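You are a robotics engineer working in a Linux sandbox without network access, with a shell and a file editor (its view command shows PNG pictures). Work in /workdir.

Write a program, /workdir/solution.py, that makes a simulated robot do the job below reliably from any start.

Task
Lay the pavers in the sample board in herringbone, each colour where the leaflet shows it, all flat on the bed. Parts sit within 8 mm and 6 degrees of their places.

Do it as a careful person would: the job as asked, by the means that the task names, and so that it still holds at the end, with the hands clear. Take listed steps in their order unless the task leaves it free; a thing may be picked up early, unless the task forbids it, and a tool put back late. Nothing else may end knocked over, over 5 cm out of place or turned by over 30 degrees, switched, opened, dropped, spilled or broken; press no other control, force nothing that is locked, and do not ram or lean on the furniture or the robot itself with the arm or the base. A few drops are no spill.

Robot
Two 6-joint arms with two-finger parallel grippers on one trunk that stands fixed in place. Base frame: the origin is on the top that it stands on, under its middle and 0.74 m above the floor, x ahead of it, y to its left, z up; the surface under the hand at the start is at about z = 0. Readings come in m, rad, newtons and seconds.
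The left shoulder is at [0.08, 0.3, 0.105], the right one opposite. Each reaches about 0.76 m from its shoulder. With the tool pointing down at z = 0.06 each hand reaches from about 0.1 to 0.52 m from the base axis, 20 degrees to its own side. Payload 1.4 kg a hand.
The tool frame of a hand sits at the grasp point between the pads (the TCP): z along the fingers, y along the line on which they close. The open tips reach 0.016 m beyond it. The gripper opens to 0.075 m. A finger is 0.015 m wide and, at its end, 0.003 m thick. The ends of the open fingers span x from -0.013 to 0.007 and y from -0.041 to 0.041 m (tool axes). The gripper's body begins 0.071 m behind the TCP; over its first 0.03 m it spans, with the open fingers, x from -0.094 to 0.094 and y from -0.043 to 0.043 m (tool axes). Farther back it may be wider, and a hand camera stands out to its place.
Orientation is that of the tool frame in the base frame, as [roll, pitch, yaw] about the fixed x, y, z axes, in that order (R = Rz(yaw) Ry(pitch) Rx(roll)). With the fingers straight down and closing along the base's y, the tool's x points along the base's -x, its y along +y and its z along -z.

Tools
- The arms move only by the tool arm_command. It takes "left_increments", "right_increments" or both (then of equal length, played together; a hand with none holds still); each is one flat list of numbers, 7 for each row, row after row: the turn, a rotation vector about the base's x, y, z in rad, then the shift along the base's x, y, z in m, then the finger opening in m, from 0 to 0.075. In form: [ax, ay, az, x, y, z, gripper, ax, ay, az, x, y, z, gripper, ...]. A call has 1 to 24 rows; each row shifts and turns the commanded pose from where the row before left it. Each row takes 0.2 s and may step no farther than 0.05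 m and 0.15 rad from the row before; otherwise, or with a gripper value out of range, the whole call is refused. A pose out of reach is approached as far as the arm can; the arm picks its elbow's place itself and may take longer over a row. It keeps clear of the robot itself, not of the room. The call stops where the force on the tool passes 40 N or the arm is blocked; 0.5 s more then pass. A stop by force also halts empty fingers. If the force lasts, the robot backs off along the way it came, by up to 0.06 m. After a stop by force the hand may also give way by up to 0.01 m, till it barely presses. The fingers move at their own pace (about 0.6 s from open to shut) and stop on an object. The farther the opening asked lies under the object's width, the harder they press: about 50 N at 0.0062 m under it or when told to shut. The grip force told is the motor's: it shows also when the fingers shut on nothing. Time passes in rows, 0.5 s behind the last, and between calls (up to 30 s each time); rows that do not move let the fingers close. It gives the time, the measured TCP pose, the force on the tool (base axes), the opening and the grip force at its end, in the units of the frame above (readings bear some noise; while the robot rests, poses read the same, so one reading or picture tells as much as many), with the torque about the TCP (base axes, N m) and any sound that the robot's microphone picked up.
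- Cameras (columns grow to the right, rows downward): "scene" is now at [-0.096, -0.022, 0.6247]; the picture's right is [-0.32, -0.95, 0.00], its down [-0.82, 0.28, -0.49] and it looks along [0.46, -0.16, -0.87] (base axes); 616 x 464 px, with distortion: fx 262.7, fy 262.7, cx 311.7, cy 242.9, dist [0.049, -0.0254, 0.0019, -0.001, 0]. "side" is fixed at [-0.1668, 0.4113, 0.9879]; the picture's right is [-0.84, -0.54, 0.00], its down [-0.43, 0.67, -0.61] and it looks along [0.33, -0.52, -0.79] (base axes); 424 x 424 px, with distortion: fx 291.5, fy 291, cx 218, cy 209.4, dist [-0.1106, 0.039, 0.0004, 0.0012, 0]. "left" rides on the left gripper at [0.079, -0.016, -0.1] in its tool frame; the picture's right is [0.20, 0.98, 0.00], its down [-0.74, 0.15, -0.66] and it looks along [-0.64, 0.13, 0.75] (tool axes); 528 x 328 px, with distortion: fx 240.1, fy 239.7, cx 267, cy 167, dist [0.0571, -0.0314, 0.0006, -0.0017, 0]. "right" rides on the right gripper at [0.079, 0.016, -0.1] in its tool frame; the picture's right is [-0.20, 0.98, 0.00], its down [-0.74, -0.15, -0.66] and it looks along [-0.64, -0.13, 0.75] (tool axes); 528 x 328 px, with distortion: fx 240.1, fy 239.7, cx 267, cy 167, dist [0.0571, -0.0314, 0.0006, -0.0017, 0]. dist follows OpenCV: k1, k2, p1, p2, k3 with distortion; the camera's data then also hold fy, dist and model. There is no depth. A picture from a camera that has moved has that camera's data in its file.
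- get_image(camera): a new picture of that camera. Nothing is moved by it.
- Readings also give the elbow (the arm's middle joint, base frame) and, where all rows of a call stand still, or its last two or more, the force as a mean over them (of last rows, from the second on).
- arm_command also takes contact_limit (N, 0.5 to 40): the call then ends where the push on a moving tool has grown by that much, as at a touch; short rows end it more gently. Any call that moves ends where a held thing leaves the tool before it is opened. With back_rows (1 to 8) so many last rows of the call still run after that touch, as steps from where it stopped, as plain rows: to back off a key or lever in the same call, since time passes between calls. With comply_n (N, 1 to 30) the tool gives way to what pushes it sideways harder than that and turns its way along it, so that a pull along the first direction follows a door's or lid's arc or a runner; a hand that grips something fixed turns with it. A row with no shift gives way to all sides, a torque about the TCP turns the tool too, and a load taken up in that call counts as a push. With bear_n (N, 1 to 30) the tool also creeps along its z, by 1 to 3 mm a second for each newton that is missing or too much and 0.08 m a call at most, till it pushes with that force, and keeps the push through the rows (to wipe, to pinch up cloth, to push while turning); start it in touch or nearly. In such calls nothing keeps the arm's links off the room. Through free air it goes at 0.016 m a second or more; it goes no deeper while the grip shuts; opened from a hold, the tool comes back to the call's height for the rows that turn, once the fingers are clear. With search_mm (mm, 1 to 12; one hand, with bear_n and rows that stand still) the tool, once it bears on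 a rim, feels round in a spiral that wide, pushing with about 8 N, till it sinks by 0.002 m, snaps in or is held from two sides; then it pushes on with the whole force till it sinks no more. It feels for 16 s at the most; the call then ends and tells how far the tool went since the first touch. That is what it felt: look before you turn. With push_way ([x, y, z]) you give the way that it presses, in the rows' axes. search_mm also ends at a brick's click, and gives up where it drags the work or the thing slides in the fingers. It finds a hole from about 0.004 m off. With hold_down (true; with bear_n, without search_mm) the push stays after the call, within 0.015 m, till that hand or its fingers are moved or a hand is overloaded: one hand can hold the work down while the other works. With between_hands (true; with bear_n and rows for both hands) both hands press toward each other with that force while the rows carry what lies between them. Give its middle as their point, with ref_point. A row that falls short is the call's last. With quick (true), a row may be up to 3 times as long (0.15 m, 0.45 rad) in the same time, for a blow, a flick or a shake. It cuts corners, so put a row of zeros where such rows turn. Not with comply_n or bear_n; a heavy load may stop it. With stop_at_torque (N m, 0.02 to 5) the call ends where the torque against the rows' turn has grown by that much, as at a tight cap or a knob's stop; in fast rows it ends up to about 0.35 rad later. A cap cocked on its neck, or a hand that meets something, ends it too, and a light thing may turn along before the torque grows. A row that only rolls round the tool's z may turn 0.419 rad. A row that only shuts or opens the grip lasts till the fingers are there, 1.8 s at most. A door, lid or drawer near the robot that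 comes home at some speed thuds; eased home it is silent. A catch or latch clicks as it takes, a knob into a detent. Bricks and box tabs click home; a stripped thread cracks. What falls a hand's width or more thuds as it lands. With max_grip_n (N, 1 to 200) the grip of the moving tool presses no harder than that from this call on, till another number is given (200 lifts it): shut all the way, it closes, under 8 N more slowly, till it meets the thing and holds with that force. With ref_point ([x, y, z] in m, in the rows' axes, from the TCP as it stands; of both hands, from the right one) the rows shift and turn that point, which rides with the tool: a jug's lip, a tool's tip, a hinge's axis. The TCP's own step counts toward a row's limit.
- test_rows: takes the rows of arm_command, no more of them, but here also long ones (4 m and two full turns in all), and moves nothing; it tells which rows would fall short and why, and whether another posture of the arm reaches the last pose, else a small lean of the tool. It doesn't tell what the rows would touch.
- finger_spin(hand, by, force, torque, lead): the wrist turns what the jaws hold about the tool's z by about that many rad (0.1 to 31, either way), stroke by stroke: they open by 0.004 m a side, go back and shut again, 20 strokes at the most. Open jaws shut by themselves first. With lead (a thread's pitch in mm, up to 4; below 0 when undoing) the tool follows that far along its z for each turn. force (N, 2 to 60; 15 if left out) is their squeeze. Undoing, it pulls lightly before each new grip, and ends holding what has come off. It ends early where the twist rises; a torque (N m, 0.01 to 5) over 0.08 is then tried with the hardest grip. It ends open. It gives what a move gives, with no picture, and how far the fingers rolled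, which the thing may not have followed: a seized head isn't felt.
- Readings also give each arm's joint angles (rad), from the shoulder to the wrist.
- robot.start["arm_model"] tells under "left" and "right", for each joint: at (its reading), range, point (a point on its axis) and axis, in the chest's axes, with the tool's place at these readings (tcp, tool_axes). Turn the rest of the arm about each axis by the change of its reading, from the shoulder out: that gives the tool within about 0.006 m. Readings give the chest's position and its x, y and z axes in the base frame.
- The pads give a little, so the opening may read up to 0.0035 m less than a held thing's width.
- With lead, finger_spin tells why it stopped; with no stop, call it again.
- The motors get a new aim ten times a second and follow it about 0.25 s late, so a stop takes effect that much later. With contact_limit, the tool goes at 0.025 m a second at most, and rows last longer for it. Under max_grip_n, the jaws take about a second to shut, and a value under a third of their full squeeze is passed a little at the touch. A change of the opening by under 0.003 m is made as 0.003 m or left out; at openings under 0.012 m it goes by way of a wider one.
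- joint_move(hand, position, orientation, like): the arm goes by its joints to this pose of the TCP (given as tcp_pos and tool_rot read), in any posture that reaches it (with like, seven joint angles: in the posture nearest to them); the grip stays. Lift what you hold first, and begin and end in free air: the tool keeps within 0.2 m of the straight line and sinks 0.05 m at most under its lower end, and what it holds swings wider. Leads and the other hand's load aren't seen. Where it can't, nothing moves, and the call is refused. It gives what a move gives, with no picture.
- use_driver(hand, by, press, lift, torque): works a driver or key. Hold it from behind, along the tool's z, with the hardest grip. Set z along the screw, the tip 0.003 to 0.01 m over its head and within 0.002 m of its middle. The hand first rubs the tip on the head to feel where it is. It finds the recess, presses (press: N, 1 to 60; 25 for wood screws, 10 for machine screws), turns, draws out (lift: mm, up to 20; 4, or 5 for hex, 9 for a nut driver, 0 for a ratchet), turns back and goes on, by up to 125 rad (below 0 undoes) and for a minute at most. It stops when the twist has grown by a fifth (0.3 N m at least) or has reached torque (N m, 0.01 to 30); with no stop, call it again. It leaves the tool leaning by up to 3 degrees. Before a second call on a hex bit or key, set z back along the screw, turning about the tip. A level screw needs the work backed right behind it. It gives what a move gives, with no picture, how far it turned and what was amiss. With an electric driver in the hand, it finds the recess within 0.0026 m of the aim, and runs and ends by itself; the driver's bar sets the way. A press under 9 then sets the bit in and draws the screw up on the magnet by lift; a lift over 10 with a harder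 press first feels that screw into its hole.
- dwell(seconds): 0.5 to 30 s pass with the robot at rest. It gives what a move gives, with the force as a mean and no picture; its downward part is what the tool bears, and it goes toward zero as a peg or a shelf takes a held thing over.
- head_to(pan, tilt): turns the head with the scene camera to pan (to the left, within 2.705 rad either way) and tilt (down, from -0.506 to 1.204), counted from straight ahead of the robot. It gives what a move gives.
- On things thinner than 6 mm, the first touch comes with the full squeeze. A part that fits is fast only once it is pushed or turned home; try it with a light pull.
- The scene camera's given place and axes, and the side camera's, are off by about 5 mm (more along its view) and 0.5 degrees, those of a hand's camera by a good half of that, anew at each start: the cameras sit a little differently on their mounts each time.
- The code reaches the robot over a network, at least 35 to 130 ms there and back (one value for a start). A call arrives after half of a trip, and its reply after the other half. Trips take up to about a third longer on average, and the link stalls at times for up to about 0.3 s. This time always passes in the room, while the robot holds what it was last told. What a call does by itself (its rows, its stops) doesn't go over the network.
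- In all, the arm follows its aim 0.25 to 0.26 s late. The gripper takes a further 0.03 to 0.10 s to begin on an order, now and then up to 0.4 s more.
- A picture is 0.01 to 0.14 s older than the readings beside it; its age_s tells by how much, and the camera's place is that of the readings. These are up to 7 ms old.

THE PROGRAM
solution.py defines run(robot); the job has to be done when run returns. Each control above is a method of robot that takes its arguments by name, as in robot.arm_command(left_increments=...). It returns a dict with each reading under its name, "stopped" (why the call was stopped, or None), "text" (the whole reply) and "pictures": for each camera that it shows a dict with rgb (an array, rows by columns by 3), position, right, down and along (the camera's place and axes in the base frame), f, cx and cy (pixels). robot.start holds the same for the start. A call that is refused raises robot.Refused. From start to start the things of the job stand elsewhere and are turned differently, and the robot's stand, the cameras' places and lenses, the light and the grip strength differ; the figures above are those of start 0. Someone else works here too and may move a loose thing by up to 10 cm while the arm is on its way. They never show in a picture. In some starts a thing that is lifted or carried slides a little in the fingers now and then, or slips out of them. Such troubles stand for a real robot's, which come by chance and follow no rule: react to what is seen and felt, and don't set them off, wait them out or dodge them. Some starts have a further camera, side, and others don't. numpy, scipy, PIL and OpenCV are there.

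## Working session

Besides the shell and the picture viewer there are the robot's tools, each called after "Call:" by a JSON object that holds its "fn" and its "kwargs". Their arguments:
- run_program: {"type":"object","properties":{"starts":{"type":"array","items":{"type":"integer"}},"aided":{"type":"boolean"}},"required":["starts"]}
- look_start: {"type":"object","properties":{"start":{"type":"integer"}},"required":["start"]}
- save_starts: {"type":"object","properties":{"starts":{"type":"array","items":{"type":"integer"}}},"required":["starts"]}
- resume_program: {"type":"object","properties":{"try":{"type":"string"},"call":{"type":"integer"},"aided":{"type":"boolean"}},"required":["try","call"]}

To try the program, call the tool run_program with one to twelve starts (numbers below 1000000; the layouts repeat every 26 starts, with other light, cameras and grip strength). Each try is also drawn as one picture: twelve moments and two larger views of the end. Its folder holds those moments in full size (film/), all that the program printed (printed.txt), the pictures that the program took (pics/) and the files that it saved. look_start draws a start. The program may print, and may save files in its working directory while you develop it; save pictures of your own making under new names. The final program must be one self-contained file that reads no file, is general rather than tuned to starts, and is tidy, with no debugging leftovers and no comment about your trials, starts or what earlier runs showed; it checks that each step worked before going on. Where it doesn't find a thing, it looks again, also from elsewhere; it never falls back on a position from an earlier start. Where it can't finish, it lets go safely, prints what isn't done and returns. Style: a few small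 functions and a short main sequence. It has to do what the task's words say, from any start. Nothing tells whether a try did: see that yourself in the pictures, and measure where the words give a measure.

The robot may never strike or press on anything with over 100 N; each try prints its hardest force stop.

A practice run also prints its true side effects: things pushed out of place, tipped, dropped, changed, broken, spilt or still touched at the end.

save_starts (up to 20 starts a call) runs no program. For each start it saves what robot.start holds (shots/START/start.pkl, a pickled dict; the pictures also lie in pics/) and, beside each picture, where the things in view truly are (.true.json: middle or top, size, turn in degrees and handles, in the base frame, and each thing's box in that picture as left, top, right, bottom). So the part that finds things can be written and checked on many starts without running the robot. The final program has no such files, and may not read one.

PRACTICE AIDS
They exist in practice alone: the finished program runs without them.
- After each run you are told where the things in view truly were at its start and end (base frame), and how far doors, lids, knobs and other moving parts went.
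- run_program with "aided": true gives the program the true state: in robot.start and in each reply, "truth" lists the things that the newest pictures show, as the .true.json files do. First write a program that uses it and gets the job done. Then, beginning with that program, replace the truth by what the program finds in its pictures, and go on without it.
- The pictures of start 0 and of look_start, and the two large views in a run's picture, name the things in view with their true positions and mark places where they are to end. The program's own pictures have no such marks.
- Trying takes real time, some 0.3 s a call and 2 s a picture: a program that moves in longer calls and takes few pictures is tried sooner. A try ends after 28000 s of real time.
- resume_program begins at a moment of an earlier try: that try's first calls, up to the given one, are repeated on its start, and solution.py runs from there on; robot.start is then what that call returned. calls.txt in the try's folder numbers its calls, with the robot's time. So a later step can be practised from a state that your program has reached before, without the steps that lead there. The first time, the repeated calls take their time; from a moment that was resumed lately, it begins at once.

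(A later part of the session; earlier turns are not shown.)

```bash
cd /workdir; cat src/c_arm.py src/d_world.py
```

```text
# ---------------------------------------------------------------- the arms

UPPER_ARM, FOREARM, FOREARM_BEND, NECK, SHOULDER = 0.264, 0.2522, 0.2402, 0.074, (0.02, 0.105)
DOWN = pose(pitch=np.pi)
WRIST_TO_TOOL = DOWN @ pose(0.044, 0, 0.1663)
LOWEST = np.array([-2.4, -1.0, 0.36, -1.52, -1.5, -2.04])
HIGHEST = np.array([2.4, 2.0, 2.95, 1.52, 1.5, 2.04])
FRICTION = np.array([6, 14, 12, 10, 10, 10]) * 1e-3  # about how far each joint trails its command
TOLERANCE = np.array([18, 18, 6, 0.6, 0.6, 1.5]) * 1e-3  # of the turn and shift in a short move
# The errors of the readings: offsets of the joints, a shift of the foot, and a rest in the tool
# frame that wanders as the arm moves.
BIAS_DOUBT = np.repeat([0.035, 0.012, 0.003, 0.012], [6, 3, 3, 3])
# Postures; the first joint is counted outward.
PARKED, DRAWN_IN = np.array([0, -0.75, 1.6, 0.3, 0, 0]), np.array([0, 0.24, 1.54, 1.36, 0, 0])
STRETCHED = np.array([0, 0.3, 0.65, 0.8, 0, 0])
INWARD = 0.85  # turned farther than this, an arm may come close to the neck
OPEN, HOVER, BLOCKED_FORCE = 0.075, 0.05, 18

# A finger in the tool frame, y counted from its pad: its tip, the corners of that tip, the tip's
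# outline as the hand camera sees it, and the finger's hull. BAR is the gripper's body.
TIP = np.array([-2, 0, 15.5]) * 1e-3
TIP_CORNERS = np.array([(7, 0, 16.5), (-3, 0, 17), (-13, 0, 14)]) * 1e-3
TIP_OUTLINE = np.array([(8.3, 5.3, -14), (8.2, 1.8, 12.2), (8.2, -0.6, 12.2), (-3.5, -0.8, 14.5),
                        (-14, -0.8, 0)]) * 1e-3
FINGER = np.array([(9, 3, 14), (9, -2, 14), (-4, -2, 16), (-45, -2, -50), (9, 26, -52), (9, 26, -90),
                   (9, 0, -90)]) * 1e-3
BAR = np.array([(x, y, z) for x, z in ((5, -58), (30, -100)) for y in (-60, 60)]) * 1e-3


def tool_at(joints):
    """The tool's pose in the frame of the arm's foot."""
    yaw, shoulder, elbow, wrist, side, roll = joints
    fore, tilt = shoulder + elbow - FOREARM_BEND, shoulder + elbow + wrist - np.pi
    links, angles = np.array([UPPER_ARM, FOREARM, -NECK]), np.array([shoulder, fore, tilt])
    out, up = SHOULDER[0] + links @ np.sin(angles), SHOULDER[1] + links @ np.cos(angles)
    return pose(yaw=yaw) @ pose(out, 0, up, side, tilt) @ pose(yaw=roll) @ WRIST_TO_TOOL


def arm_points(joints):
    """Shoulder, elbow and wrist in the frame of the arm's foot, also for arrays of postures."""
    yaw, shoulder, elbow = joints[..., :1], joints[..., 1:2], joints[..., 2:3]
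    links, angles = [0, UPPER_ARM, FOREARM], shoulder + (elbow - FOREARM_BEND) * [0, 0, 1]
    out, up = SHOULDER[0] + (links * np.sin(angles)).cumsum(-1), SHOULDER[1] + (links * np.cos(angles)).cumsum(-1)
    return np.stack([out * np.cos(yaw), out * np.sin(yaw), up], -1)


def joints_at(tool):
    """The inverse of tool_at, also for arrays of poses. Out of reach, the arm points toward the pose."""
    x, y, z = np.moveaxis((tool @ inv(WRIST_TO_TOOL))[..., :3, :], (-2, -1), (0, 1))
    yaw = np.arctan2(y[3], x[3])
    x, y = x * np.cos(yaw) + y * np.sin(yaw), y * np.cos(yaw) - x * np.sin(yaw)
    tilt = np.arctan2(x[2], z[2])
    out, up = x[3] + NECK * np.sin(tilt) - SHOULDER[0], z[3] + NECK * np.cos(tilt) - SHOULDER[1]
    cosine = (out ** 2 + up ** 2 - UPPER_ARM ** 2 - FOREARM ** 2) / (2 * UPPER_ARM * FOREARM)
    bend = np.arccos(np.clip(cosine, -1, 0.987))
    shoulder = np.arctan2(out, up) - np.arctan2(FOREARM * np.sin(bend), UPPER_ARM + FOREARM * np.cos(bend))
    elbow = bend + FOREARM_BEND
    return np.stack([yaw, shoulder, elbow, tilt + np.pi - shoulder - elbow,
                     -np.arcsin(np.clip(y[2], -1, 1)), np.arctan2(y[0], y[1])], -1)


def row_between(a, b):
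    """The turn and shift of an arm_command row that leads from one tool pose to another."""
    return np.r_[untwist(b @ inv(a))[3:], b[:3, 3] - a[:3, 3]]


def both_fingers(points, opening):
    return [(points + [0, opening / 2, 0]) * [1, side, 1] for side in (-1, 1)]


def fingertip_shift(view, opening):
    """How far the fingertips lie from where the view, placed at the origin, has them; or None."""
    grey, shifts = view.rgb.mean(2), np.mgrid[-12:12.1:0.5, -12:12.1:0.5].reshape(2, -1).T
    effects, found = [], []
    for side, outline in zip((-1, 1), both_fingers(TIP_OUTLINE, opening)):
        corners, pixels, outward = view.project(outline), [], []
        for a, b in zip(corners, corners[1:]):
            count = max(int(norm(b - a) / 1.5), 2)
            pixels += list(a + np.outer(np.arange(count) + 0.5, b - a) / count)
            outward += [(b - a)[::-1] * [-side, side] / norm(b - a)] * count
        pixels = pixels + shifts[:, None]
        contrast = np.tanh((sample(grey, pixels + outward) - sample(grey, pixels - outward)) / 25).mean(1)
        if contrast.max() < 0.35:
            return None
        found += list(np.average(shifts, 0, np.maximum(contrast - 0.9 * contrast.max(), 0)))
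        effects += list((view.project(outline[1] + np.eye(3) * 1e-3) - corners[1]).T * 1e3)
    shift = np.linalg.lstsq(effects, found, rcond=None)[0]
    return shift if norm(effects @ shift - found) < 2 else None


class Arm:
    """An arm with its hand camera. It learns from its pictures where its tool truly is."""

    def __init__(self, robot, side):
        self.robot, self.side, self.outward = robot, side, 1 if side == "left" else -1
        self.foot = pose(*np.add(robot.start["arm_model"][side]["point"][0], robot.start["chest position"])[:2])
        self.read(robot.start)
        self.command, self.grip = self.joints, OPEN
        self.sag, self.roughness, self.heading = np.zeros(6), np.ones(6), np.zeros(6)
        self.bias, self.covariance = np.zeros(len(BIAS_DOUBT)), np.diag(BIAS_DOUBT ** 2)
        self.mount = inv(self.place()) @ View(robot.start["pictures"][side]).place
        self.tip_shifts, self.partner, self.adrift = [], None, False
        self.held, self.hold = None, None  # the paver in the fingers and its pose in the tool frame

    def read(self, reply):
        self.reading = {name: list(reply[f"{self.side}_{key}"]) for name, key in
                        (("position", "tcp_pos"), ("orientation", "tool_rot"), ("like", "joint angles"))}
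        tool = pose(*self.reading["position"], *self.reading["orientation"])
        self.joints, self.opening = joints_at(inv(self.foot) @ tool), reply[self.side + "_opening"]
        self.force = norm(reply[self.side + "_contact_force"])

    def restart(self, adrift):
        """The robot now counts its rows from where the arm is: exactly so, or else only about."""
        self.command, self.sag, self.adrift = self.joints, np.zeros(6), adrift

    def place(self, step=0, change=0):
        """The tool's true pose as far as it is known, after a step of the joints or a change of the bias."""
        bias = self.bias + change
        return pose(*bias[6:9]) @ self.foot @ tool_at(self.joints + step + bias[:6]) @ twist(bias[9:])

    def joints_for(self, place):
        return joints_at(inv(pose(*self.bias[6:9]) @ self.foot) @ place @ inv(twist(self.bias[9:]))) - self.bias[:6]

    def rows(self, commands):
        tools = [tool_at(joints) for joints in [self.command, *commands]]
        return np.array([row_between(a, b) for a, b in zip(tools, tools[1:])])

    def send(self, control, rows):
        return control(**{self.side + "_increments": np.c_[rows, [self.grip] * len(rows)].ravel().tolist()})

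    def play(self, commands):
        """Send joint commands as rows, long ones in parts. False if the arm was stopped or fell short."""
        before, rows = self.joints, self.rows(commands)
        parts = np.int32(np.maximum(norm(rows[:, :3], axis=1) / 0.148, norm(rows[:, 3:], axis=1) / 0.048)) + 1
        rows = np.repeat(rows / parts[:, None], parts, 0)
        for first in range(0, len(rows), 24):
            reply = self.send(self.robot.arm_command, rows[first:first + 24])
            done = not reply["stopped"] and not any("out of reach" in key for key in reply)
            if not done:
                break
        self.read(reply)
        self.forget(0.08 + 1.5 * norm(self.joints - before))
        if reply["stopped"]:  # that resets the commands of both arms
            self.partner.read(reply)
            self.partner.restart(True)
        if done:
            self.command = commands[-1]
            self.note_lag(self.joints - before)
        else:
            self.restart(True)
        if self.held and not self.holding():
            raise Slipped
        return done

    def friction(self):
        """The shoulder's friction grows with its load."""
        return self.roughness * FRICTION * [1, 1 + 1.2 * np.sin(max(self.joints[1], 0)), 1, 1, 1, 1]

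    def note_lag(self, step):
        """Learn each joint's sag and friction from how far it trails its command after this step."""
        lag, moved = self.command - self.joints - self.sag, abs(step) > 0.005
        way = np.where(moved, np.sign(step), np.sign(lag) * (abs(lag) > self.friction()))
        turned = (way * self.heading < 0) & (norm(step) < 0.4)
        self.roughness = np.clip(self.roughness * (1 + 0.3 * turned * (way * lag / self.friction() - 1)), 0.6, 1.8)
        self.sag = np.clip(self.sag + abs(way) * lag - way * self.friction(), -0.08, 0.08)
        self.heading = np.where(moved, way, self.heading)

    def move(self, goal, pace=0.035):
        """Go to these joint angles at so many m a row, leading each joint by its sag and friction."""
        way = np.sign(goal - self.joints) * (abs(goal - self.joints) > 1e-4)
        lead = np.where(way == 0, self.command - self.joints, self.sag + way * self.friction())
        tools = [tool_at(joints) for joints in np.linspace(self.joints, goal, 9)]
        rows = np.array([row_between(a, b) for a, b in zip(tools, tools[1:])])
        count = 8 * max(norm(rows[:, :3], axis=1).max() / 4, norm(rows[:, 3:], axis=1).max()) / pace
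        commands = np.linspace(self.joints, goal, int(count) + 2) + lead
        return self.play(np.clip([*commands, commands[-1]], LOWEST, HIGHEST))

    def best_step(self, goal):
        """A step to these joint angles that leaves out joints which would add more scatter than they mend."""
        point, best = self.hold @ pose(z=-THICK / 2) if self.held else pose(*TIP), goal - self.joints
        aim = self.place(best) @ point
        for _ in range(3):
            error, *nearby = [row_between(aim, self.place(best + change) @ point) / TOLERANCE
                              for change in 1e-4 * np.eye(7, 6, -1)]
            effect, options = (nearby - error).T / 1e-4, []
            wanted = np.r_[effect @ best - error, np.zeros(6)]
            effect = np.vstack([effect, np.diag(0.02 * norm(effect, axis=0))])  # scatter grows with the step
            for used in product((0, 1), repeat=6):
                step = np.linalg.lstsq(effect * used, wanted, rcond=1e-6)[0] * used
                scatter = np.where(step * self.heading < 0, 0.35 * self.friction(), 0.001) * used
                options.append((norm(effect @ step - wanted) ** 2 + norm(effect * scatter) ** 2, step))
            best = min(options, key=lambda option: option[0])[1]
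        return best

    def go(self, place, pace=0.01):
        """A short move; False if something is in the way.
        Where the shoulder or the elbow turns back, a small step first takes up their slack."""
        goal = self.joints_for(place)
        if (goal < LOWEST + 0.02).any() or (goal > HIGHEST - 0.02).any():
            return False
        step = self.best_step(goal)
        if (step * self.heading < 0)[1:3].any() and abs(step[1:3]).max() > 0.04:
            if not self.move(self.joints + step * 0.025 / abs(step[1:3]).max(), pace):
                return False
            step = self.best_step(goal)
        return self.move(self.joints + step, pace) and self.force < BLOCKED_FORCE

    def route(self, goal):
        """Postures on the way to the goal. The arm swings round drawn in, and keeps its shape near the neck."""
        ways = []
        for joints in (self.joints, goal):
            yaw = self.outward * max(self.outward * joints[0], -INWARD)
            raised = [np.r_[yaw, joints[1] - 0.12, joints[2:]]] if abs(yaw - joints[0]) > 0.1 else []
            ways.append([*raised, np.r_[yaw, DRAWN_IN[1:5], joints[5]]])
        return [*ways[0], *ways[1][::-1], goal]

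    def travel(self, place):
        """A long move, from above one place to above another."""
        for joints in self.route(self.joints_for(pose(z=HOVER) @ place)):
            if not (self.move(joints) or self.move(joints)):
                return False
            if self.adrift and (joints[1:5] == DRAWN_IN[1:5]).all():
                with suppress(self.robot.Refused):
                    self.robot.joint_move(hand=self.side, **self.reading)
                    self.restart(False)
        return True

    def can_reach(self, place):
        """Ask the robot whether its own body leaves room to travel there, and some more to steer."""
        stops = [self.joints, *self.route(self.joints_for(pose(z=HOVER) @ place))]
        path = [joints for a, b in zip(stops, stops[1:]) for joints in np.linspace(a, b, 5)[1:]]
        around = [self.joints_for(pose(x, y, -0.003) @ place) for x, y in 0.005 * CORNERS[::2, :2]]
        rows = self.rows(np.clip([*path, *around], LOWEST, HIGHEST))
        return not any("fall short" in key for key in self.send(self.robot.test_rows, rows))

    def park(self, posture):
        """Bring the arm to a posture, by way of drawing it in if it is low."""
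        goal = posture * [self.outward, 1, 1, 1, 1, 1]
        if self.place()[2, 3] < 0.2:
            for joints in self.route(goal)[:-2]:
                self.move(joints)
        if abs(self.joints - goal).max() > 0.15:
            self.move(goal)

    def set_grip(self, opening):
        self.grip = opening
        self.play([self.command])
        self.forget(0.3)

    def tip(self):
        """The point between the fingertips, at the height of their lowest corner."""
        corners = apply(self.place(), both_fingers(TIP_CORNERS, self.opening))
        return np.r_[apply(self.place(), TIP)[:2], corners[..., 2].min()]

    def lift(self):
        """Straight up, till the fingertips hover; a second time, since the sag changes with the load."""
        goal = pose(z=max(HOVER + THICK - self.tip()[2], 0.01)) @ self.place()
        for _ in range(2):
            self.move(np.clip(self.joints_for(goal), LOWEST, HIGHEST), 0.01)

    def holding(self):
        return abs(self.opening - WIDTH) < 0.006

    def picture(self):
        """A view from the hand camera with the fingers masked."""
        view = View(self.robot.get_image(camera=self.side)["pictures"][self.side])
        view.place, view.mount = np.eye(4), self.mount
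        if self.opening > 0.07 and len(self.tip_shifts) < 9:
            shift = fingertip_shift(view, self.opening)
            self.tip_shifts += [] if shift is None else [shift]
        if self.tip_shifts:
            view.mount = pose(*-np.median(self.tip_shifts, 0)) @ self.mount
        for part in [*both_fingers(FINGER, self.opening), BAR]:
            view.paint(view.usable, part, 0)
        view.place = self.place()
        return view

    def doubt(self):
        """The doubt about the tool's pose, and the covariance of the bias with that pose."""
        back = inv(self.place())
        effect = np.array([untwist(back @ self.place(0, change)) for change in np.eye(len(self.bias)) * 1e-4]).T / 1e-4
        return np.linalg.cholesky(effect @ self.covariance @ effect.T), self.covariance @ effect.T

    def learn(self, seen, doubt):
        """A Kalman filter's step: the tool was seen at this pose, and this doubt is left."""
        before, link = self.doubt()
        gain = link @ inv(before @ before.T)
        self.covariance -= gain @ (before @ before.T - doubt @ doubt.T) @ gain.T
        self.bias += gain @ untwist(inv(self.place()) @ seen)
        self.bias[9:] += untwist(inv(self.place()) @ seen)

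    def forget(self, share):
        """Let the bias wander by this share of its doubt; its lasting parts do so far less."""
        share = min(share, 1) * np.repeat([0.1, 1], [9, 6])
        keep = np.sqrt(1 - share ** 2)
        self.bias *= keep
        self.covariance = self.covariance * np.outer(keep, keep) + np.diag((share * BIAS_DOUBT) ** 2)


# ---------------------------------------------------------------- what stands where

HEAD_PANS, HEAD_TILT = (0.8, 0, -0.8), 1.05
SURE_FIT = 0.68


class World:
    """The robot, and all that it knows of the table."""

    def __init__(self, robot):
        self.robot = robot
        self.arms = [Arm(robot, side) for side in ("left", "right")]
        self.arms[0].partner, self.arms[1].partner = self.arms[::-1]
        self.board, self.laid, self.loose = None, [], []
        self.clear = np.zeros(GRID.shape[:2], bool)  # where nothing tall stands
        self.blocked = None  # how deep each cell lies in what is not clear
        self.setbacks = []  # tool poses at which something went wrong

    def scene(self):
        return [self.board, *self.laid, *self.loose]

    def others(self, paver):
        return [thing for thing in self.scene() if thing is not paver]

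    def of_kind(self, kind):
        """The loose pavers of a kind; those that lie on something have to go first."""
        pavers = [paver for paver in self.loose if paver.kind == kind]
        return [paver for paver in pavers if paver.place[2, 3] > THICK / 2 + 0.002] or pavers


def head_views(world):
    """Pictures of the whole table, with the arms in two postures so that they hide nothing."""
    for posture in (STRETCHED, PARKED):
        for arm in world.arms:
            arm.park(posture)
        for pan in HEAD_PANS[::1 if posture is PARKED else -1]:
            world.robot.head_to(pan=pan, tilt=HEAD_TILT)
            world.robot.dwell(seconds=0.5)
            yield View(world.robot.get_image(camera="scene")["pictures"]["scene"])


def hand_views(world):
    """Pictures from close above the table, as each hand sweeps round and back."""
    for arm in world.arms:
        arm.partner.park(PARKED)
        yaws = [yaw for yaw in np.arange(-0.8, 1.7, 0.4)
                if blocked_depth(world, apply(arm.foot @ pose(yaw=arm.outward * yaw), [0.3, 0, 0])) < 0.05]
        arm.grip = OPEN
        for yaw, roll in [*product(yaws, [1.4]), *product(yaws[::-1], [-1.4])]:
            arm.park(DRAWN_IN + [yaw, 0, 0, 0, 0, roll])
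            yield arm.picture()


def place_board(world, views):
    """Take the board from the view that shows it best, unless it is still where it was."""
    board, fit = max((find_board(view, masks) for view, masks in views), key=lambda pair: pair[1])
    if fit > SURE_FIT and (not world.board or norm(board.corners() - world.board.corners(), axis=1).max() > 0.025):
        for paver in world.laid:
            paver.place = board.place @ inv(world.board.place) @ paver.place
        world.board = board


def add_loose(world, pavers):
    """Take in those of the pavers that are not known yet."""
    for paver in pavers:
        if gap(world.scene(), paver.place[:3, 3]) > 0.005 or paver.place[2, 3] > THICK / 2 + 0.002:
            world.loose.append(paver)
    world.clear |= gap(world.scene(), GRID) < 0.012
    world.blocked = np.float32(ndimage.distance_transform_edt(~world.clear) * CELL)


def survey(world):
    """Find the board, the loose pavers and the free part of the table afresh; hidden pavers stay as they were."""
    for _ in range(3):
        views = [(view, colour_masks(view)) for view in head_views(world)]
        place_board(world, views)
        if world.board:
            break
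    else:
        raise GiveUp("the board is not to be seen")
    known, fits, hidden = [world.board, *world.laid], {}, world.loose
    for view, masks in views:
        found = {p: fit for p, fit in find_pavers(view, masks, known, planar(0.005, 0.1)).items() if fit > SURE_FIT}
        if found:
            align(view, [*known, *found], {view: spatial(0.005, 0.01), **dict.fromkeys(found, planar(0.05, 0.1))}, (4, 4, 4))
        hidden = [p for p in hidden if sample(masks["table"], view.project(p.place[None, :3, 3])) < 0.5]
        for paver in found:
            view.paint(masks["table"], apply(paver.place, CORNERS * (paver.half + 0.006)), 1)
        world.clear |= from_above(view, masks["table"], 0) > 0.5
        fits.update(found)
    world.loose = []
    add_loose(world, [*sorted(fits, key=fits.get, reverse=True), *hidden])


def search(world, kind):
    """Look for a paver of this kind from the hands."""
    for view in hand_views(world):
        fits = find_pavers(view, colour_masks(view), world.scene(), planar(0.005, 0.1) + spatial(0.004, 0.03))
        for paver in fits:
            paver.place = flat(paver.place, 0)
        add_loose(world, [paver for paver in fits if fits[paver] > SURE_FIT])
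        if world.of_kind(kind):
            return


def blocked_depth(world, points):
    cells = ((points[..., :2] - GRID[0, 0, :2]) / CELL).round().astype(int).clip(0, np.subtract(GRID.shape[:2], 1))
    return world.blocked[cells[..., 0], cells[..., 1]]


def settle(paver, supports, x, y, yaw):
    """The pose in which the paver comes to rest on the table and the supports at this spot."""
    sole = np.mgrid[-1:1:21j, -1:1:15j, :1].reshape(3, -1).T * (paver.half - 0.002)
    sole[:, 2] = ground(supports, apply(pose(x, y, yaw=yaw), sole))
    a, b, c, d = max((face for face in ConvexHull([*sole, (0, 0, -1)]).equations if face[2] > 0),
                     key=lambda face: face[3] / face[2])
    return pose(x, y, -d / c, -np.arcsin(b), np.arctan2(a, c), yaw) @ pose(z=THICK / 2)


def find_fallen(world, view, lost, supports, lowest):
    """Search around a paver's last place, with its middle above lowest, for the resting pose that
    best explains the colours in the view. Gives how well the edges fit there, and the pose."""
    scene, paver = world.scene(), new_paver(lost.kind, lost.place)
    pixels = view.project(GRID[norm(GRID - lost.place[:3, 3] * [1, 1, 0], axis=2) < 0.16] + [0, 0, THICK])
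    pixels = pixels[sample(view.usable, pixels) > 0]
    if len(pixels) < 300:
        return 0, lost.place
    depth, expected = view.render(scene, pixels)
    seen = sample(tones(cv2.GaussianBlur(view.rgb, (0, 0), 1)), pixels)
    seen -= np.median(seen - expected, 0)
    unexplained = np.minimum(norm(seen - expected, axis=1), 0.5)

    def gain(spot):
        paver.place = settle(paver, supports, *spot)
        if paver.place[2, 3] < lowest or blocked_depth(world, paver.corners()).max() > 0.02:
            return -np.inf
        near, tone = view.render([paver], pixels)
        return (unexplained - np.minimum(norm(seen - tone, axis=1), 0.5)) @ (near < depth)

    random, spot = np.random.default_rng(0), [*lost.place[:2, 3], yaw_of(lost.place)]
    best = [(gain(spot), spot)]
    for spread in (0.035, 0.012, 0.006, 0.003, 0.0015):
        spots = [best[k % len(best)][1] + random.normal(size=3) * spread * [1, 1, 18] for k in range(300)]
        best = sorted(best + [(gain(spot), spot) for spot in spots], key=lambda pair: -pair[0])[:15]
    paver.place = settle(paver, supports, *best[0][1])
    tilt = 0.3 * np.arccos(min(paver.place[2, 2], 1))
    fits = align(view, scene + [paver], {paver: planar(0.002, 0.04) + spatial(tilt / 100, tilt)}, (4, 4))
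    return fits[paver], paver.place
```

```bash
cd /workdir; cat src/e_plan.py src/f_steps.py
```

```text
# ---------------------------------------------------------------- planning

GRIP_DEPTH = 0.012
LEANS = np.array([0, 0.15, 0.3, 0.45, 0.6, -0.15, -0.3])  # of the fingers, toward the hand camera
GRASPS = np.array([pose(z=THICK / 2 - GRIP_DEPTH - apply(tool, TIP_CORNERS)[:, 2].min()) @ tool
                   for tool in [DOWN @ pose(pitch=lean) @ pose(*-TIP) for lean in LEANS]])
HAND = np.array([(x, y, -0.085) for x in (-0.095, -0.045, 0.03, 0.1) for y in (-0.045, 0.045)])
# The room that the robot keeps around itself. Balls in the tool frame: middle and radius; rods in
# the base frame (the neck, its foot and the arms' feet): both ends and radius.
HAND_BALLS = np.array([(x, side * y, z, radius) for side in (-1, 1) for x, y, z, radius in [
    (0, 39, 4, 5), (-81, 53, -65, 12), (-16, 32, -54, 30), (-45, 0, -92, 48), (84, 0, -116, 12), (-41, 0, -164, 33)]]) * 1e-3
BODY_RODS = np.array([(40, 0, 0, -156, 0, 500, 27), (0, 0, 0, 0, 0, 28, 58),
                      (60, 228, 32, 60, 372, 32, 49), (60, -228, 32, 60, -372, 32, 49)]) * 1e-3
WRIST_RADIUS, UPPER_ARM_RADIUS = 0.062, 0.055
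HARD_GRASP = 2.0  # above this cost, a paver is first slid elsewhere
HOOK_TILTS, HOOK_SKEWS = (-0.5, -0.3, 0, 0.2, 0.35, 0.5, 0.6, 0.7, 0.8, 0.9, 0.95), np.arange(-4, 5) * 0.3
HOOK_GAP, STROKES = 0.01, (0.03, 0.05, 0.07, 0.09, 0.11, 0.14)
SHANK = np.array([(x, 3 + up / 7, 15 - up) for up in range(0, 40, 2) for x in (8, min(-13, -4 - 0.7 * up))]) * 1e-3
HEEL = np.array([(x, y, -0.054) for x in (-0.094, -0.07) for y in (-0.055, -0.03, 0.03, 0.055)])
FINGER_ROOM = np.array([(x, y, THICK / 2 - GRIP_DEPTH) for x in (-0.015, 0.01) for y in (-0.042, -0.03, 0.03, 0.042)])


def turns(kind, place):
    """The poses in which a paver of this kind fills the same place."""
    return np.array([place @ pose(yaw=yaw) for yaw in np.arange(0, 6, np.pi / 2 if kind == "buff" else np.pi)])


def carried(places, points):
    """Points that ride with each of these poses."""
    return points @ np.swapaxes(places[..., :3, :3], -1, -2) + places[..., None, :3, 3]


def rod_distance(points, a, b):
    along = np.clip(((points - a) * (b - a)).sum(-1) / ((b - a) ** 2).sum(-1), 0, 1)
    return norm(points - a - along[..., None] * (b - a), axis=-1)


def body_room(arm, tools, joints):
    """The room between the hand and the rest of the robot."""
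    shoulder, elbow, wrist = np.split(apply(arm.foot, arm_points(joints)), 3, -2)
    balls, radii = np.concatenate([carried(tools, HAND_BALLS[:, :3]), wrist], -2), [*HAND_BALLS[:, 3], WRIST_RADIUS]
    rods = [(shoulder, elbow, UPPER_ARM_RADIUS), *((rod[:3], rod[3:6], rod[6]) for rod in BODY_RODS)]
    return np.min([(rod_distance(balls, a, b) - radius - radii).min(-1) for a, b, radius in rods], 0)


def strain(world, arm, tools):
    """A cost for tool poses, near joint limits, the robot, tall things and setbacks; infinite out of reach."""
    both = np.array([tools, pose(z=THICK) @ tools])
    joints, hand = arm.joints_for(both), carried(tools, HAND)
    margin, room = np.minimum(joints - LOWEST, HIGHEST - joints).min((0, -1)), body_room(arm, both, joints).min(0)
    cost = (3 * np.maximum(0.25 - margin, 0) + 25 * np.maximum(0.9 - joints[..., 2].min(0), 0) ** 2
            + 15 * blocked_depth(world, hand).max(-1) + 1500 * np.maximum(0.04 - room, 0) ** 2)
    for setback in world.setbacks:
        cost += 2 * np.maximum(1 - norm(hand - apply(setback, HAND), axis=-1).max(-1) / 0.04, 0)
    return np.where((margin > 0.08) & (room > -0.005) & (hand[..., 2].min(-1) > 0.033), cost, np.inf)


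def grasp_costs(world, kind, place, others=None):
    """For each arm, lean and turn: the cost of holding a paver at this place among others."""
    places = turns(kind, place)
    tools = places @ GRASPS[:, None]
    costs = np.array([strain(world, arm, tools) for arm in world.arms]) + abs(LEANS)[:, None] / 2
    if others:
        for points in (carried(places, FINGER_ROOM), carried(tools, HEEL)):
            costs += 300 * np.maximum(0.004 - gap(others, points, 3).min(-1), 0)
    return costs


def best_carry(source, target):
    """From the grasp costs at two places: cost, arm, lean, turn at the source, turn at the target."""
    total = source.min(2) + target.min(2)
    arm, lean = np.unravel_index(total.argmin(), total.shape)
    return total[arm, lean], arm, lean, source[arm, lean].argmin(), target[arm, lean].argmin()


def free_spots(world, paver, others):
    """Places on the table with room for this paver and the fingers."""
    room = np.array([(x, y, 0) for x in np.linspace(-1, 1, 7) for y in np.linspace(-1, 1, 5)]) * [
        paver.half[0] + 0.015, 0.055, 0]
    spots = np.array([pose(x, y, THICK / 2, yaw=yaw) for x in np.arange(0.1, 0.56, 0.03)
                      for y in np.arange(-0.6, 0.61, 0.03) for yaw in np.arange(0, 3, np.pi / 4)])
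    points = carried(spots, room)
    return spots[(gap(others, points).min(1) > 0.005) & (blocked_depth(world, points).max(1) < 0.005)]


def plan_carry(world, kind, slot):
    """The cheapest way to bring a paver of this kind to the slot, or else to where the other hand takes it.
    Gives the arm, the paver, the grasp and the goal; or None if no paver is easy to grip."""
    at_slot = grasp_costs(world, kind, slot)
    sources = {paver: grasp_costs(world, kind, paver.place, world.others(paver)) for paver in world.of_kind(kind)}
    easiest = min(sources, key=lambda paver: sources[paver].min())
    options = [(*best_carry(at_source, at_slot), paver, slot) for paver, at_source in sources.items()]
    if sources[easiest].min() > HARD_GRASP:
        return None
    if min(option[0] for option in options) > at_slot.min() + 1:
        for spot in free_spots(world, easiest, world.others(easiest)):
            at_spot = grasp_costs(world, kind, spot)
            cost, *first = best_carry(sources[easiest], at_spot)
            options.append((cost + best_carry(at_spot, at_slot)[0] + 0.8, *first, easiest, spot))
    cost, arm, lean, turn, goal_turn, paver, goal = min(options, key=lambda option: option[0])
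    if cost == np.inf:
        raise GiveUp(f"no hand can bring a {kind} paver to its place")
    paver.place = turns(kind, paver.place)[turn]
    return world.arms[arm], paver, GRASPS[lean], turns(kind, goal)[goal_turn]


def hooks():
    """Tool poses that put the fingers just behind the origin, on the table, for a push along x; with their
    openings and costs. The fingertips face that way squarely, or else the hand stays level."""
    for tilt, skew, roll, square in product(HOOK_TILTS, HOOK_SKEWS, np.arange(4) * np.pi / 2, (True, False)):
        tool, height = pose(pitch=tilt, yaw=skew) @ DOWN @ pose(yaw=roll + square * skew), max(0.006, 0.012 * tilt)
        opening = 0.03 * (square and abs(skew) < 0.5) * round(np.cos(roll) ** 2)
        points = apply(tool, np.vstack(both_fingers(SHANK, opening)))
        x, y, z = points[points[:, 2] - points[:, 2].min() + height < THICK - CHAMFER].T
        behind = pose(-x.max() - HOOK_GAP, -y[x > x.max() - 0.004].mean(), height - z.min())
        yield behind @ tool, opening, 2 * tilt ** 4 + abs(skew) + 0.2 * (not square)


def remoteness(world, place):
    """How far a place lies outside the zone where the hands work easily."""
    from_foot = min(norm(place[:2, 3] - arm.foot[:2, 3]) for arm in world.arms)
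    return max(from_foot - 0.47, 0.2 - from_foot, 0.2 - norm(place[:2, 3]), -place[0, 3], 0)


def push_cost(world, paver, face, length):
    """The cost of what is in the paver's way, and of gripping it where it ends or pushing it on from there."""
    way = np.array([paver.place @ face @ pose(x=x) @ inv(face) for x in np.arange(length, 0, -0.01)])
    outline = np.mgrid[-1:1:5j, -1:1:3j, :1].reshape(3, -1).T * paver.half
    swept, others = carried(way, outline), world.others(paver)
    if gap([world.board], swept).min() < 0.005:
        return np.inf
    at_end, remote = grasp_costs(world, paver.kind, way[0], others).min(), remoteness(world, way[0])
    if at_end > HARD_GRASP - 0.5:
        at_end = 4 if remote < remoteness(world, paver.place) - 0.02 else 15
    return (at_end + 30 * remote + 4 * length + 100 * blocked_depth(world, swept).max()
            + 3 * (gap(others, swept).min() < 0))


def plan_push(world, kind):
    """The cheapest way to slide a paver of this kind to where it is easier to grip.
    Gives the arm, the paver, the hook and the stroke in the paver's frame, and the opening."""
    options, (at_origin, openings, slants) = [], zip(*hooks())
    for paver, yaw in product(world.of_kind(kind), np.arange(4) * np.pi / 2):
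        face = pose(yaw=yaw)
        tools = pose(-abs(face[:3, 0]) @ paver.half, 0, -THICK / 2) @ at_origin
        for length in STROKES:
            cost = push_cost(world, paver, face, length)
            way = np.array([paver.place @ face @ pose(x=x) @ tools for x in np.linspace(0, length + HOOK_GAP, 5)])
            room = np.minimum(gap(world.others(paver), carried(way[0], SHANK), 3).min(1) - 0.003,
                              gap(world.others(paver), carried(way, HAND), 3).min((0, 2)) - 0.012)
            for arm in world.arms:
                costs = cost + 300 * np.maximum(0.004 - room, 0) + strain(world, arm, way[::4]).sum(0) + slants
                best = costs.argmin()
                options.append((costs[best], arm, paver, face @ tools[best],
                                face[:3, 0] * (length + HOOK_GAP), openings[best]))
    cost, *plan = min(options, key=lambda option: option[0])
    if cost == np.inf:
        raise GiveUp(f"no {kind} paver is within reach")
    return plan


def slot_of(step):
    """A step's place in the board's frame."""
    kind, column, row, right, up = step
    return pose((column - 2.5) * PITCH + right / 1000, (1.5 - row) * PITCH + up / 1000, BED + THICK / 2,
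                yaw=np.pi / 2 * (kind == "dark"))


def within(world, paver, slot, walls, joint):
    """The slot shifted to keep a joint from these walls, or midway where there is no room for it."""
    middle, half = slot[:2, 3], abs(slot[:2, :3]) @ paver.half
    low, high = np.full(2, -np.inf), np.full(2, np.inf)
    for wall in walls:
        corners = apply(inv(world.board.place), wall)[:, :2]
        before, after = middle - half - corners.max(0), corners.min(0) - middle - half
        apart = np.maximum(before, after)
        axis = apart.argmax()
        if before[axis] > after[axis]:
            low[axis] = max(low[axis], -before[axis])
        else:
            high[axis] = min(high[axis], after[axis])
    joint = np.minimum(joint, (high - low) / 2)
    return pose(*np.clip(0, low + joint, high - joint)) @ slot


def way_in(world, paver, slot):
    """Where the paver passes the tops of the laid ones, where it passes the rim, and where it is let go."""
    pavers = [laid.corners() for laid in world.laid]
    rim = [apply(world.board.place, middle + CORNERS * size) for middle, size, _, _ in world.board.boxes[:4]]
    aims = [slot]
    for walls, joint in ((pavers + rim, 0.0008), (rim, 0.0008), (rim, 0.003), (pavers + rim, 0.0002),
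                         (rim, 0.0012), (pavers, 0.003)):
        aims.append(within(world, paver, aims[-1], walls, joint))
    return [world.board.place @ aims[k] for k in (6, 5, 2)]


# ---------------------------------------------------------------- picking and laying

GOOD_FIT, IN_PLACE = 0.55, 0.007
HOLD_DOUBT = np.diag([0.003, 0.0003, 0.003, 0.005, 0.05, 0.003])  # it can only slide along the pads


def find_hold(world, arm, view):
    """The held paver stays where it was in the hand unless the picture clearly shows that it slid."""
    paver, scene = arm.held, world.scene() + [arm.held]
    paver.place = view.place @ arm.hold
    still = align(view, scene, {paver: planar(0, 0)}, (4,))[paver]
    if align(view, scene, {paver: HOLD_DOUBT}, (20, 4, 4))[paver] > still + 0.15:
        arm.hold = inv(view.place) @ paver.place
    view.paint(view.usable, apply(view.place @ arm.hold, CORNERS * paver.half), 0)


def look(world, arm, doubt):
    """Steer by a picture: find the held paver in the hand, and the hand among the things in doubt."""
    view, before = arm.picture(), {thing: thing.place for thing in doubt}
    if arm.held:
        find_hold(world, arm, view)
    doubt = {view: arm.doubt()[0], **doubt}
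    fits = align(view, world.scene(), doubt, (48, 12, 4, 4) if abs(doubt[view]).max() > 0.01 else (12, 4, 4))
    found = max(fits.values()) > GOOD_FIT
    if found:
        arm.learn(view.place, doubt[view])
    for thing, place in before.items():
        thing.place, thing.doubt = (thing.place, doubt[thing]) if found else (place, thing.doubt)
    if arm.held:
        arm.held.place = arm.place() @ arm.hold
    return fits if found else None


def look_at_board(world, arm):
    """Steer by the board and the laid pavers; those near the fingers may have been nudged."""
    doubt = {world.board: planar(0, 0)}
    for paver in world.laid:
        nudge = 0.0006 if gap([paver], arm.place()[:3, 3]) < 0.065 else 0.0002
        doubt[paver] = np.linalg.qr(np.hstack([paver.doubt, planar(nudge, 10 * nudge)]).T, mode="r").T
    return look(world, arm, doubt)


def look_for(world, arm, paver, lowest=0):
    """Search for a paver near where it was, from above and then from farther back. False if it is not seen.
    It may lie on a loose paver, or have pushed that one away."""
    arm.lift()
    arm.set_grip(OPEN)
    for least in (lowest, lowest, 0):
        look_at_board(world, arm)
        view = arm.picture()
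        fit, place = max((find_fallen(world, view, paver, supports, least) for supports in
                          ([world.board, *world.laid], world.scene())), key=lambda pair: pair[0])
        if fit > GOOD_FIT:
            paver.place = place
            return True
        arm.go(pose(*0.035 * arm.place()[:2, 0], 0.01) @ arm.place())
    return False


def clear_way(world, arm, tools):
    """Move the other arm aside, and check that this one can take these poses."""
    arm.partner.park(PARKED)
    refused = [tool for tool in tools if not arm.can_reach(tool)]
    world.setbacks += refused
    return not refused


def reach_down(world, arm, paver, grasp, stages):
    """Bring the tool to a pose in the paver's frame, steering by the paver. False if that fails.
    The arm cannot rise by a little, so where it gets too low it comes down anew."""
    going = arm.travel(paver.place @ grasp) and look(world, arm, {paver: planar(0.01, 0.06)})
    for rise, near in stages:
        for attempt in range(7):
            going = (going and arm.go(pose(z=rise) @ paver.place @ grasp, 0.008)
                     and look(world, arm, {paver: planar(0.001, 0.02)}))
            error = untwist(inv(paver.place) @ pose(z=-rise) @ arm.place() @ pose(*TIP) @ inv(grasp @ pose(*TIP)))
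            off = (abs(error) / [0.003, 0.004, near, 0.045, 0.07, 0.06]).max()
            if off < 1 + 0.25 * attempt:
                break
            going = going and (error[2] > -near or arm.go(pose(z=0.015) @ arm.place(), 0.008))
        else:
            going = False
    if not going:
        world.setbacks.append(paver.place @ grasp)
    return bool(going)


def push(world, arm, paver, hook, stroke, opening):
    """Set the fingertips down behind the paver and slide it along the table."""
    arm.picture()
    arm.grip = opening
    if reach_down(world, arm, paver, hook, [(0.025, 0.004)]):
        first = paver.place
        for share in [0, *np.linspace(0, 1, int(norm(stroke) / 0.025) + 2)]:
            if not arm.go(first @ pose(*share * stroke) @ hook, 0.007):
                break
            paver.place = first @ pose(*stroke * max(share - HOOK_GAP / norm(stroke), 0))
        world.setbacks.append(first @ hook)


def pick(world, arm, paver, grasp):
    """Grip the paver by its top edge and lift it. False if it is not there."""
    arm.grip = OPEN
    if not reach_down(world, arm, paver, grasp, [(0.02, 0.005), (0, 0.0015)]):
        return False
    arm.set_grip(0)
    if not arm.holding():
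        world.setbacks.append(paver.place @ grasp)
        arm.set_grip(OPEN)
        return False
    along, _, depth, _, pitch, _ = untwist(inv(grasp) @ inv(paver.place) @ arm.place())
    arm.held, arm.hold = paver, inv(grasp @ pose(along, 0, depth, pitch=pitch))
    world.loose.remove(paver)
    arm.lift()
    view = arm.picture()
    paver.place = view.place @ arm.hold
    align(view, world.scene() + [paver], {paver: HOLD_DOUBT + spatial(0.001, 0.01)}, (20, 4, 4))
    arm.hold = inv(view.place) @ paver.place
    return True


def release(arm):
    """Let go of the paver and lift the hand clear."""
    arm.held = None
    arm.set_grip(WIDTH + 0.007)
    arm.lift()
    arm.set_grip(OPEN)


def set_down(world, arm, spot):
    """Put the held paver on the table. False if it is not seen to lie there."""
    paver, tool = arm.held, spot @ inv(arm.hold)
    arm.travel(tool)
    find_hold(world, arm, arm.picture())
    for rise in (0.02, 0.005):
        arm.go(pose(z=rise) @ spot @ inv(arm.hold), 0.006)
    paver.place = flat(arm.place() @ arm.hold, 0)
    world.loose.append(paver)
    release(arm)
    return bool(look(world, arm, {paver: planar(0.003, 0.04)}))


def put_aside(world, arm):
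    """Put the held paver on the free spot that is easiest to reach."""
    arm.lift()
    spots = free_spots(world, arm.held, world.scene())
    spots = np.vstack([spots, spots @ pose(yaw=np.pi)])
    return set_down(world, arm, spots[strain(world, arm, spots @ inv(arm.hold)).argmin()])


def bottom(paver):
    return paver.corners()[:, 2].min()


def miss(paver, goal):
    """How far the paver's lower corners are from those of the goal, seen from above."""
    corners = CORNERS[::2] * paver.half
    return min(abs(apply(paver.place, corners) - apply(turn, corners))[:, :2].max()
               for turn in turns(paver.kind, goal))


def lower_to(world, arm, aim, height):
    """Move the held paver over the aim, with its bottom at this height, and look where it got to."""
    return arm.go(flat(aim, height) @ inv(arm.hold), 0.002) and look_at_board(world, arm)


def insert(world, arm, slot):
    """One try at lowering the held paver into its slot. True once it is in.
    It is steered to its aim just above the laid pavers, above the rim, and as deep as the fingers allow."""
    paver = arm.held
    for stage, (gate, patience) in enumerate(((LAID_TOP + 0.004, 4), (RIM_TOP + 0.003, 3), (BED + 0.002, 2))):
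        while patience:
            tips = apply(inv(arm.hold), both_fingers(TIP_CORNERS, WIDTH))[..., 2].min() + THICK / 2
            aim, was = way_in(world, paver, slot)[stage], bottom(paver)
            floor = max(gate, LAID_TOP - tips) if stage else gate
            if was < floor + 0.002 and miss(paver, aim) < 0.0012:
                break
            height = max(floor, was - 0.006) if stage else max(floor, (was + floor) / 2 - 0.003)
            if not lower_to(world, arm, aim, min(height, was + 0.003 * (stage == 0))):
                return False
            patience -= bottom(paver) > was - 0.001
        if bottom(paver) > floor + 0.003:
            return False
    return True


def lay(world, arm, slot):
    """Lower the held paver into the slot, given in the board's frame, and let go. False if it is still held."""
    tool = world.board.place @ slot @ inv(arm.hold)
    if arm.travel(tool):
        for _ in range(3):
            if look_at_board(world, arm) and insert(world, arm, slot):
                release(arm)
                return True
            arm.lift()
    world.setbacks.append(tool)
    return False


def feel_to(world, arm, point):
    """Shift the fingertips to a point over the board, and look where they got to."""
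    arm.go(pose(*point - arm.tip()) @ arm.place(), 0.004)
    look_at_board(world, arm)


def tamp(world, arm, paver):
    """Press on the paver's top. True if the fingertips get as low as on a paver that lies on the bed."""
    arm.set_grip(0.03)
    for _ in range(2):
        feel_to(world, arm, [*paver.place[:2, 3], LAID_TOP - 0.004])
        low = arm.tip()[2] < LAID_TOP + 0.0045
        if low:
            break
    arm.lift()
    return low


def seated(world, arm, paver, slot):
    """Look at the paver and press on it; if it lies in the slot and on the bed, it counts as laid."""
    paver.place, paver.doubt = flat(paver.place, BED), planar(0.0015, 0.02)
    world.laid.append(paver)
    fits = look_at_board(world, arm)
    if fits and fits[paver] > 0.4 and miss(paver, world.board.place @ slot) < IN_PLACE and tamp(world, arm, paver):
        return True
    world.laid.remove(paver)
    return False


def stand_over(world, arm, point):
    """Bring the shut fingers above a point in the board, as upright as they can work there."""
    arm.set_grip(0)
    tools = np.array([pose(*point[:2], RIM_TOP, *tilt) @ pose(*-arm.tip()) @ arm.place()
                      for tilt in product((-0.25, 0, 0.25), repeat=2)])
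    arm.travel(tools[(strain(world, arm, tools) + 10 * tools[:, 2, 2]).argmin()])
    look_at_board(world, arm)


def nudge(world, arm, paver, goal):
    """Push the paver toward the goal at the side that stands out or up the most."""
    corners, sides = paver.corners()[::2], []
    for axis, sign in product((0, 1), (-1, 1)):
        way = sign * goal[:3, axis]
        out = (corners - goal[:3, 3]) @ way - paver.half[axis]
        ends = np.argsort(out)[2:]
        sides.append((out.max() + corners[ends, 2].mean(), way, corners[ends], out[ends]))
    _, way, edge, out = max(sides, key=lambda side: side[0])
    share = min(0.5 + (out[1] - out[0]) / 0.016, 0.85)
    spot, excess = (np.average(ends, 0, [1 - share, share]) for ends in (edge, out))
    stand_over(world, arm, spot + 0.01 * way)
    reach = -(np.vstack(both_fingers(TIP_OUTLINE[1:4], 0)) - TIP) @ arm.place()[:3, :3].T @ way
    first = spot + way * (reach.max() + 0.006)
    last = first - way * (0.006 + excess + 0.007 * (edge[:, 2].mean() > BED + 0.004))
    trail = np.linspace(first, last, 4)[:, None] + 0.008 * CORNERS[::2]
    first[2] = last[2] = max(ground(world.scene(), trail.reshape(-1, 3)).max(), RIM_TOP) + 0.004
    for point in ([*first[:2], max(paver.corners()[:, 2]) + 0.008], first, first, last, last):
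        feel_to(world, arm, point)
    paver.place = pose(*-way * max(out.mean(), 0)) @ paver.place


def recover(world, arm, paver, slot):
    """Find a paver that was pushed, fell or did not sink in. Near its slot it is worked in,
    elsewhere it is left to be picked. False if it is not seen."""
    goal, lowest = world.board.place @ slot, 0
    world.loose = [other for other in world.loose if other is not paver]
    for _ in range(10):
        if not look_for(world, arm, paver, lowest):
            return False
        if not lowest and miss(paver, goal) < 0.012 and seated(world, arm, paver, slot):
            return True
        if not lowest and miss(paver, goal) < IN_PLACE:
            lowest = BED + THICK / 2 + 0.003
        elif miss(paver, goal) > 0.04 or grasp_costs(world, paver.kind, paver.place, world.scene()).min() < 1:
            world.loose.append(paver)
            return True
        else:
            nudge(world, arm, paver, goal)
            lowest = 0
    raise GiveUp(f"a {paver.kind} paver does not sink into its place")


def carry(world, arm, paver, grasp, goal, slot):
    """Bring the paver to the goal, which is the slot or on the table. False if it has to be looked for."""
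    try:
        if not pick(world, arm, paver, grasp):
            return False
        if goal[2, 3] < BED + THICK / 4:
            return set_down(world, arm, goal)
        if lay(world, arm, inv(world.board.place) @ goal):
            return seated(world, arm, paver, slot)
        put_aside(world, arm)
        survey(world)
        return True
    except Slipped:
        arm.held, paver.place = None, arm.place() @ arm.hold
        return False


def advance(world, kind, slot):
    """One action toward filling the slot: a carry, or a push that makes one possible."""
    plan = plan_carry(world, kind, world.board.place @ slot)
    if plan:
        arm, paver, grasp, goal = plan
        if not clear_way(world, arm, [paver.place @ grasp, goal @ grasp]) or carry(world, *plan, slot):
            return
    else:
        arm, paver, hook, stroke, opening = plan_push(world, kind)
        if not clear_way(world, arm, [paver.place @ hook, paver.place @ pose(*stroke) @ hook]):
            return
        push(world, arm, paver, hook, stroke, opening)
    if not recover(world, arm, paver, slot) or any(
            gap([other], paver.corners()).min() < 0.012 for other in world.loose if other is not paver):
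        survey(world)


def find(world, kind):
    """If no loose paver of this kind is known, look again: from the head, then from the hands."""
    for _ in range(2):
        if not world.of_kind(kind):
            survey(world)
        if not world.of_kind(kind):
            search(world, kind)
    if not world.of_kind(kind):
        raise GiveUp(f"no {kind} paver is to be seen")


def fill(world, step):
    """Bring a paver of the step's colour into the step's slot."""
    kind, count = step[0], len(world.laid)
    for _ in range(25):
        find(world, kind)
        advance(world, kind, slot_of(step))
        if len(world.laid) > count:
            return
    raise GiveUp(f"no {kind} paver could be brought to its place")


def run(robot):
    world = World(robot)
    try:
        survey(world)
        for step in PATTERN:
            fill(world, step)
    except (GiveUp, robot.Refused) as reason:
        print(f"Not done: {reason}; {len(world.laid)} of {len(PATTERN)} pavers are laid.")
    for arm in world.arms:
        with suppress(Slipped):
            if arm.held:
                put_aside(world, arm)
        arm.held = None
        arm.park(PARKED)
```

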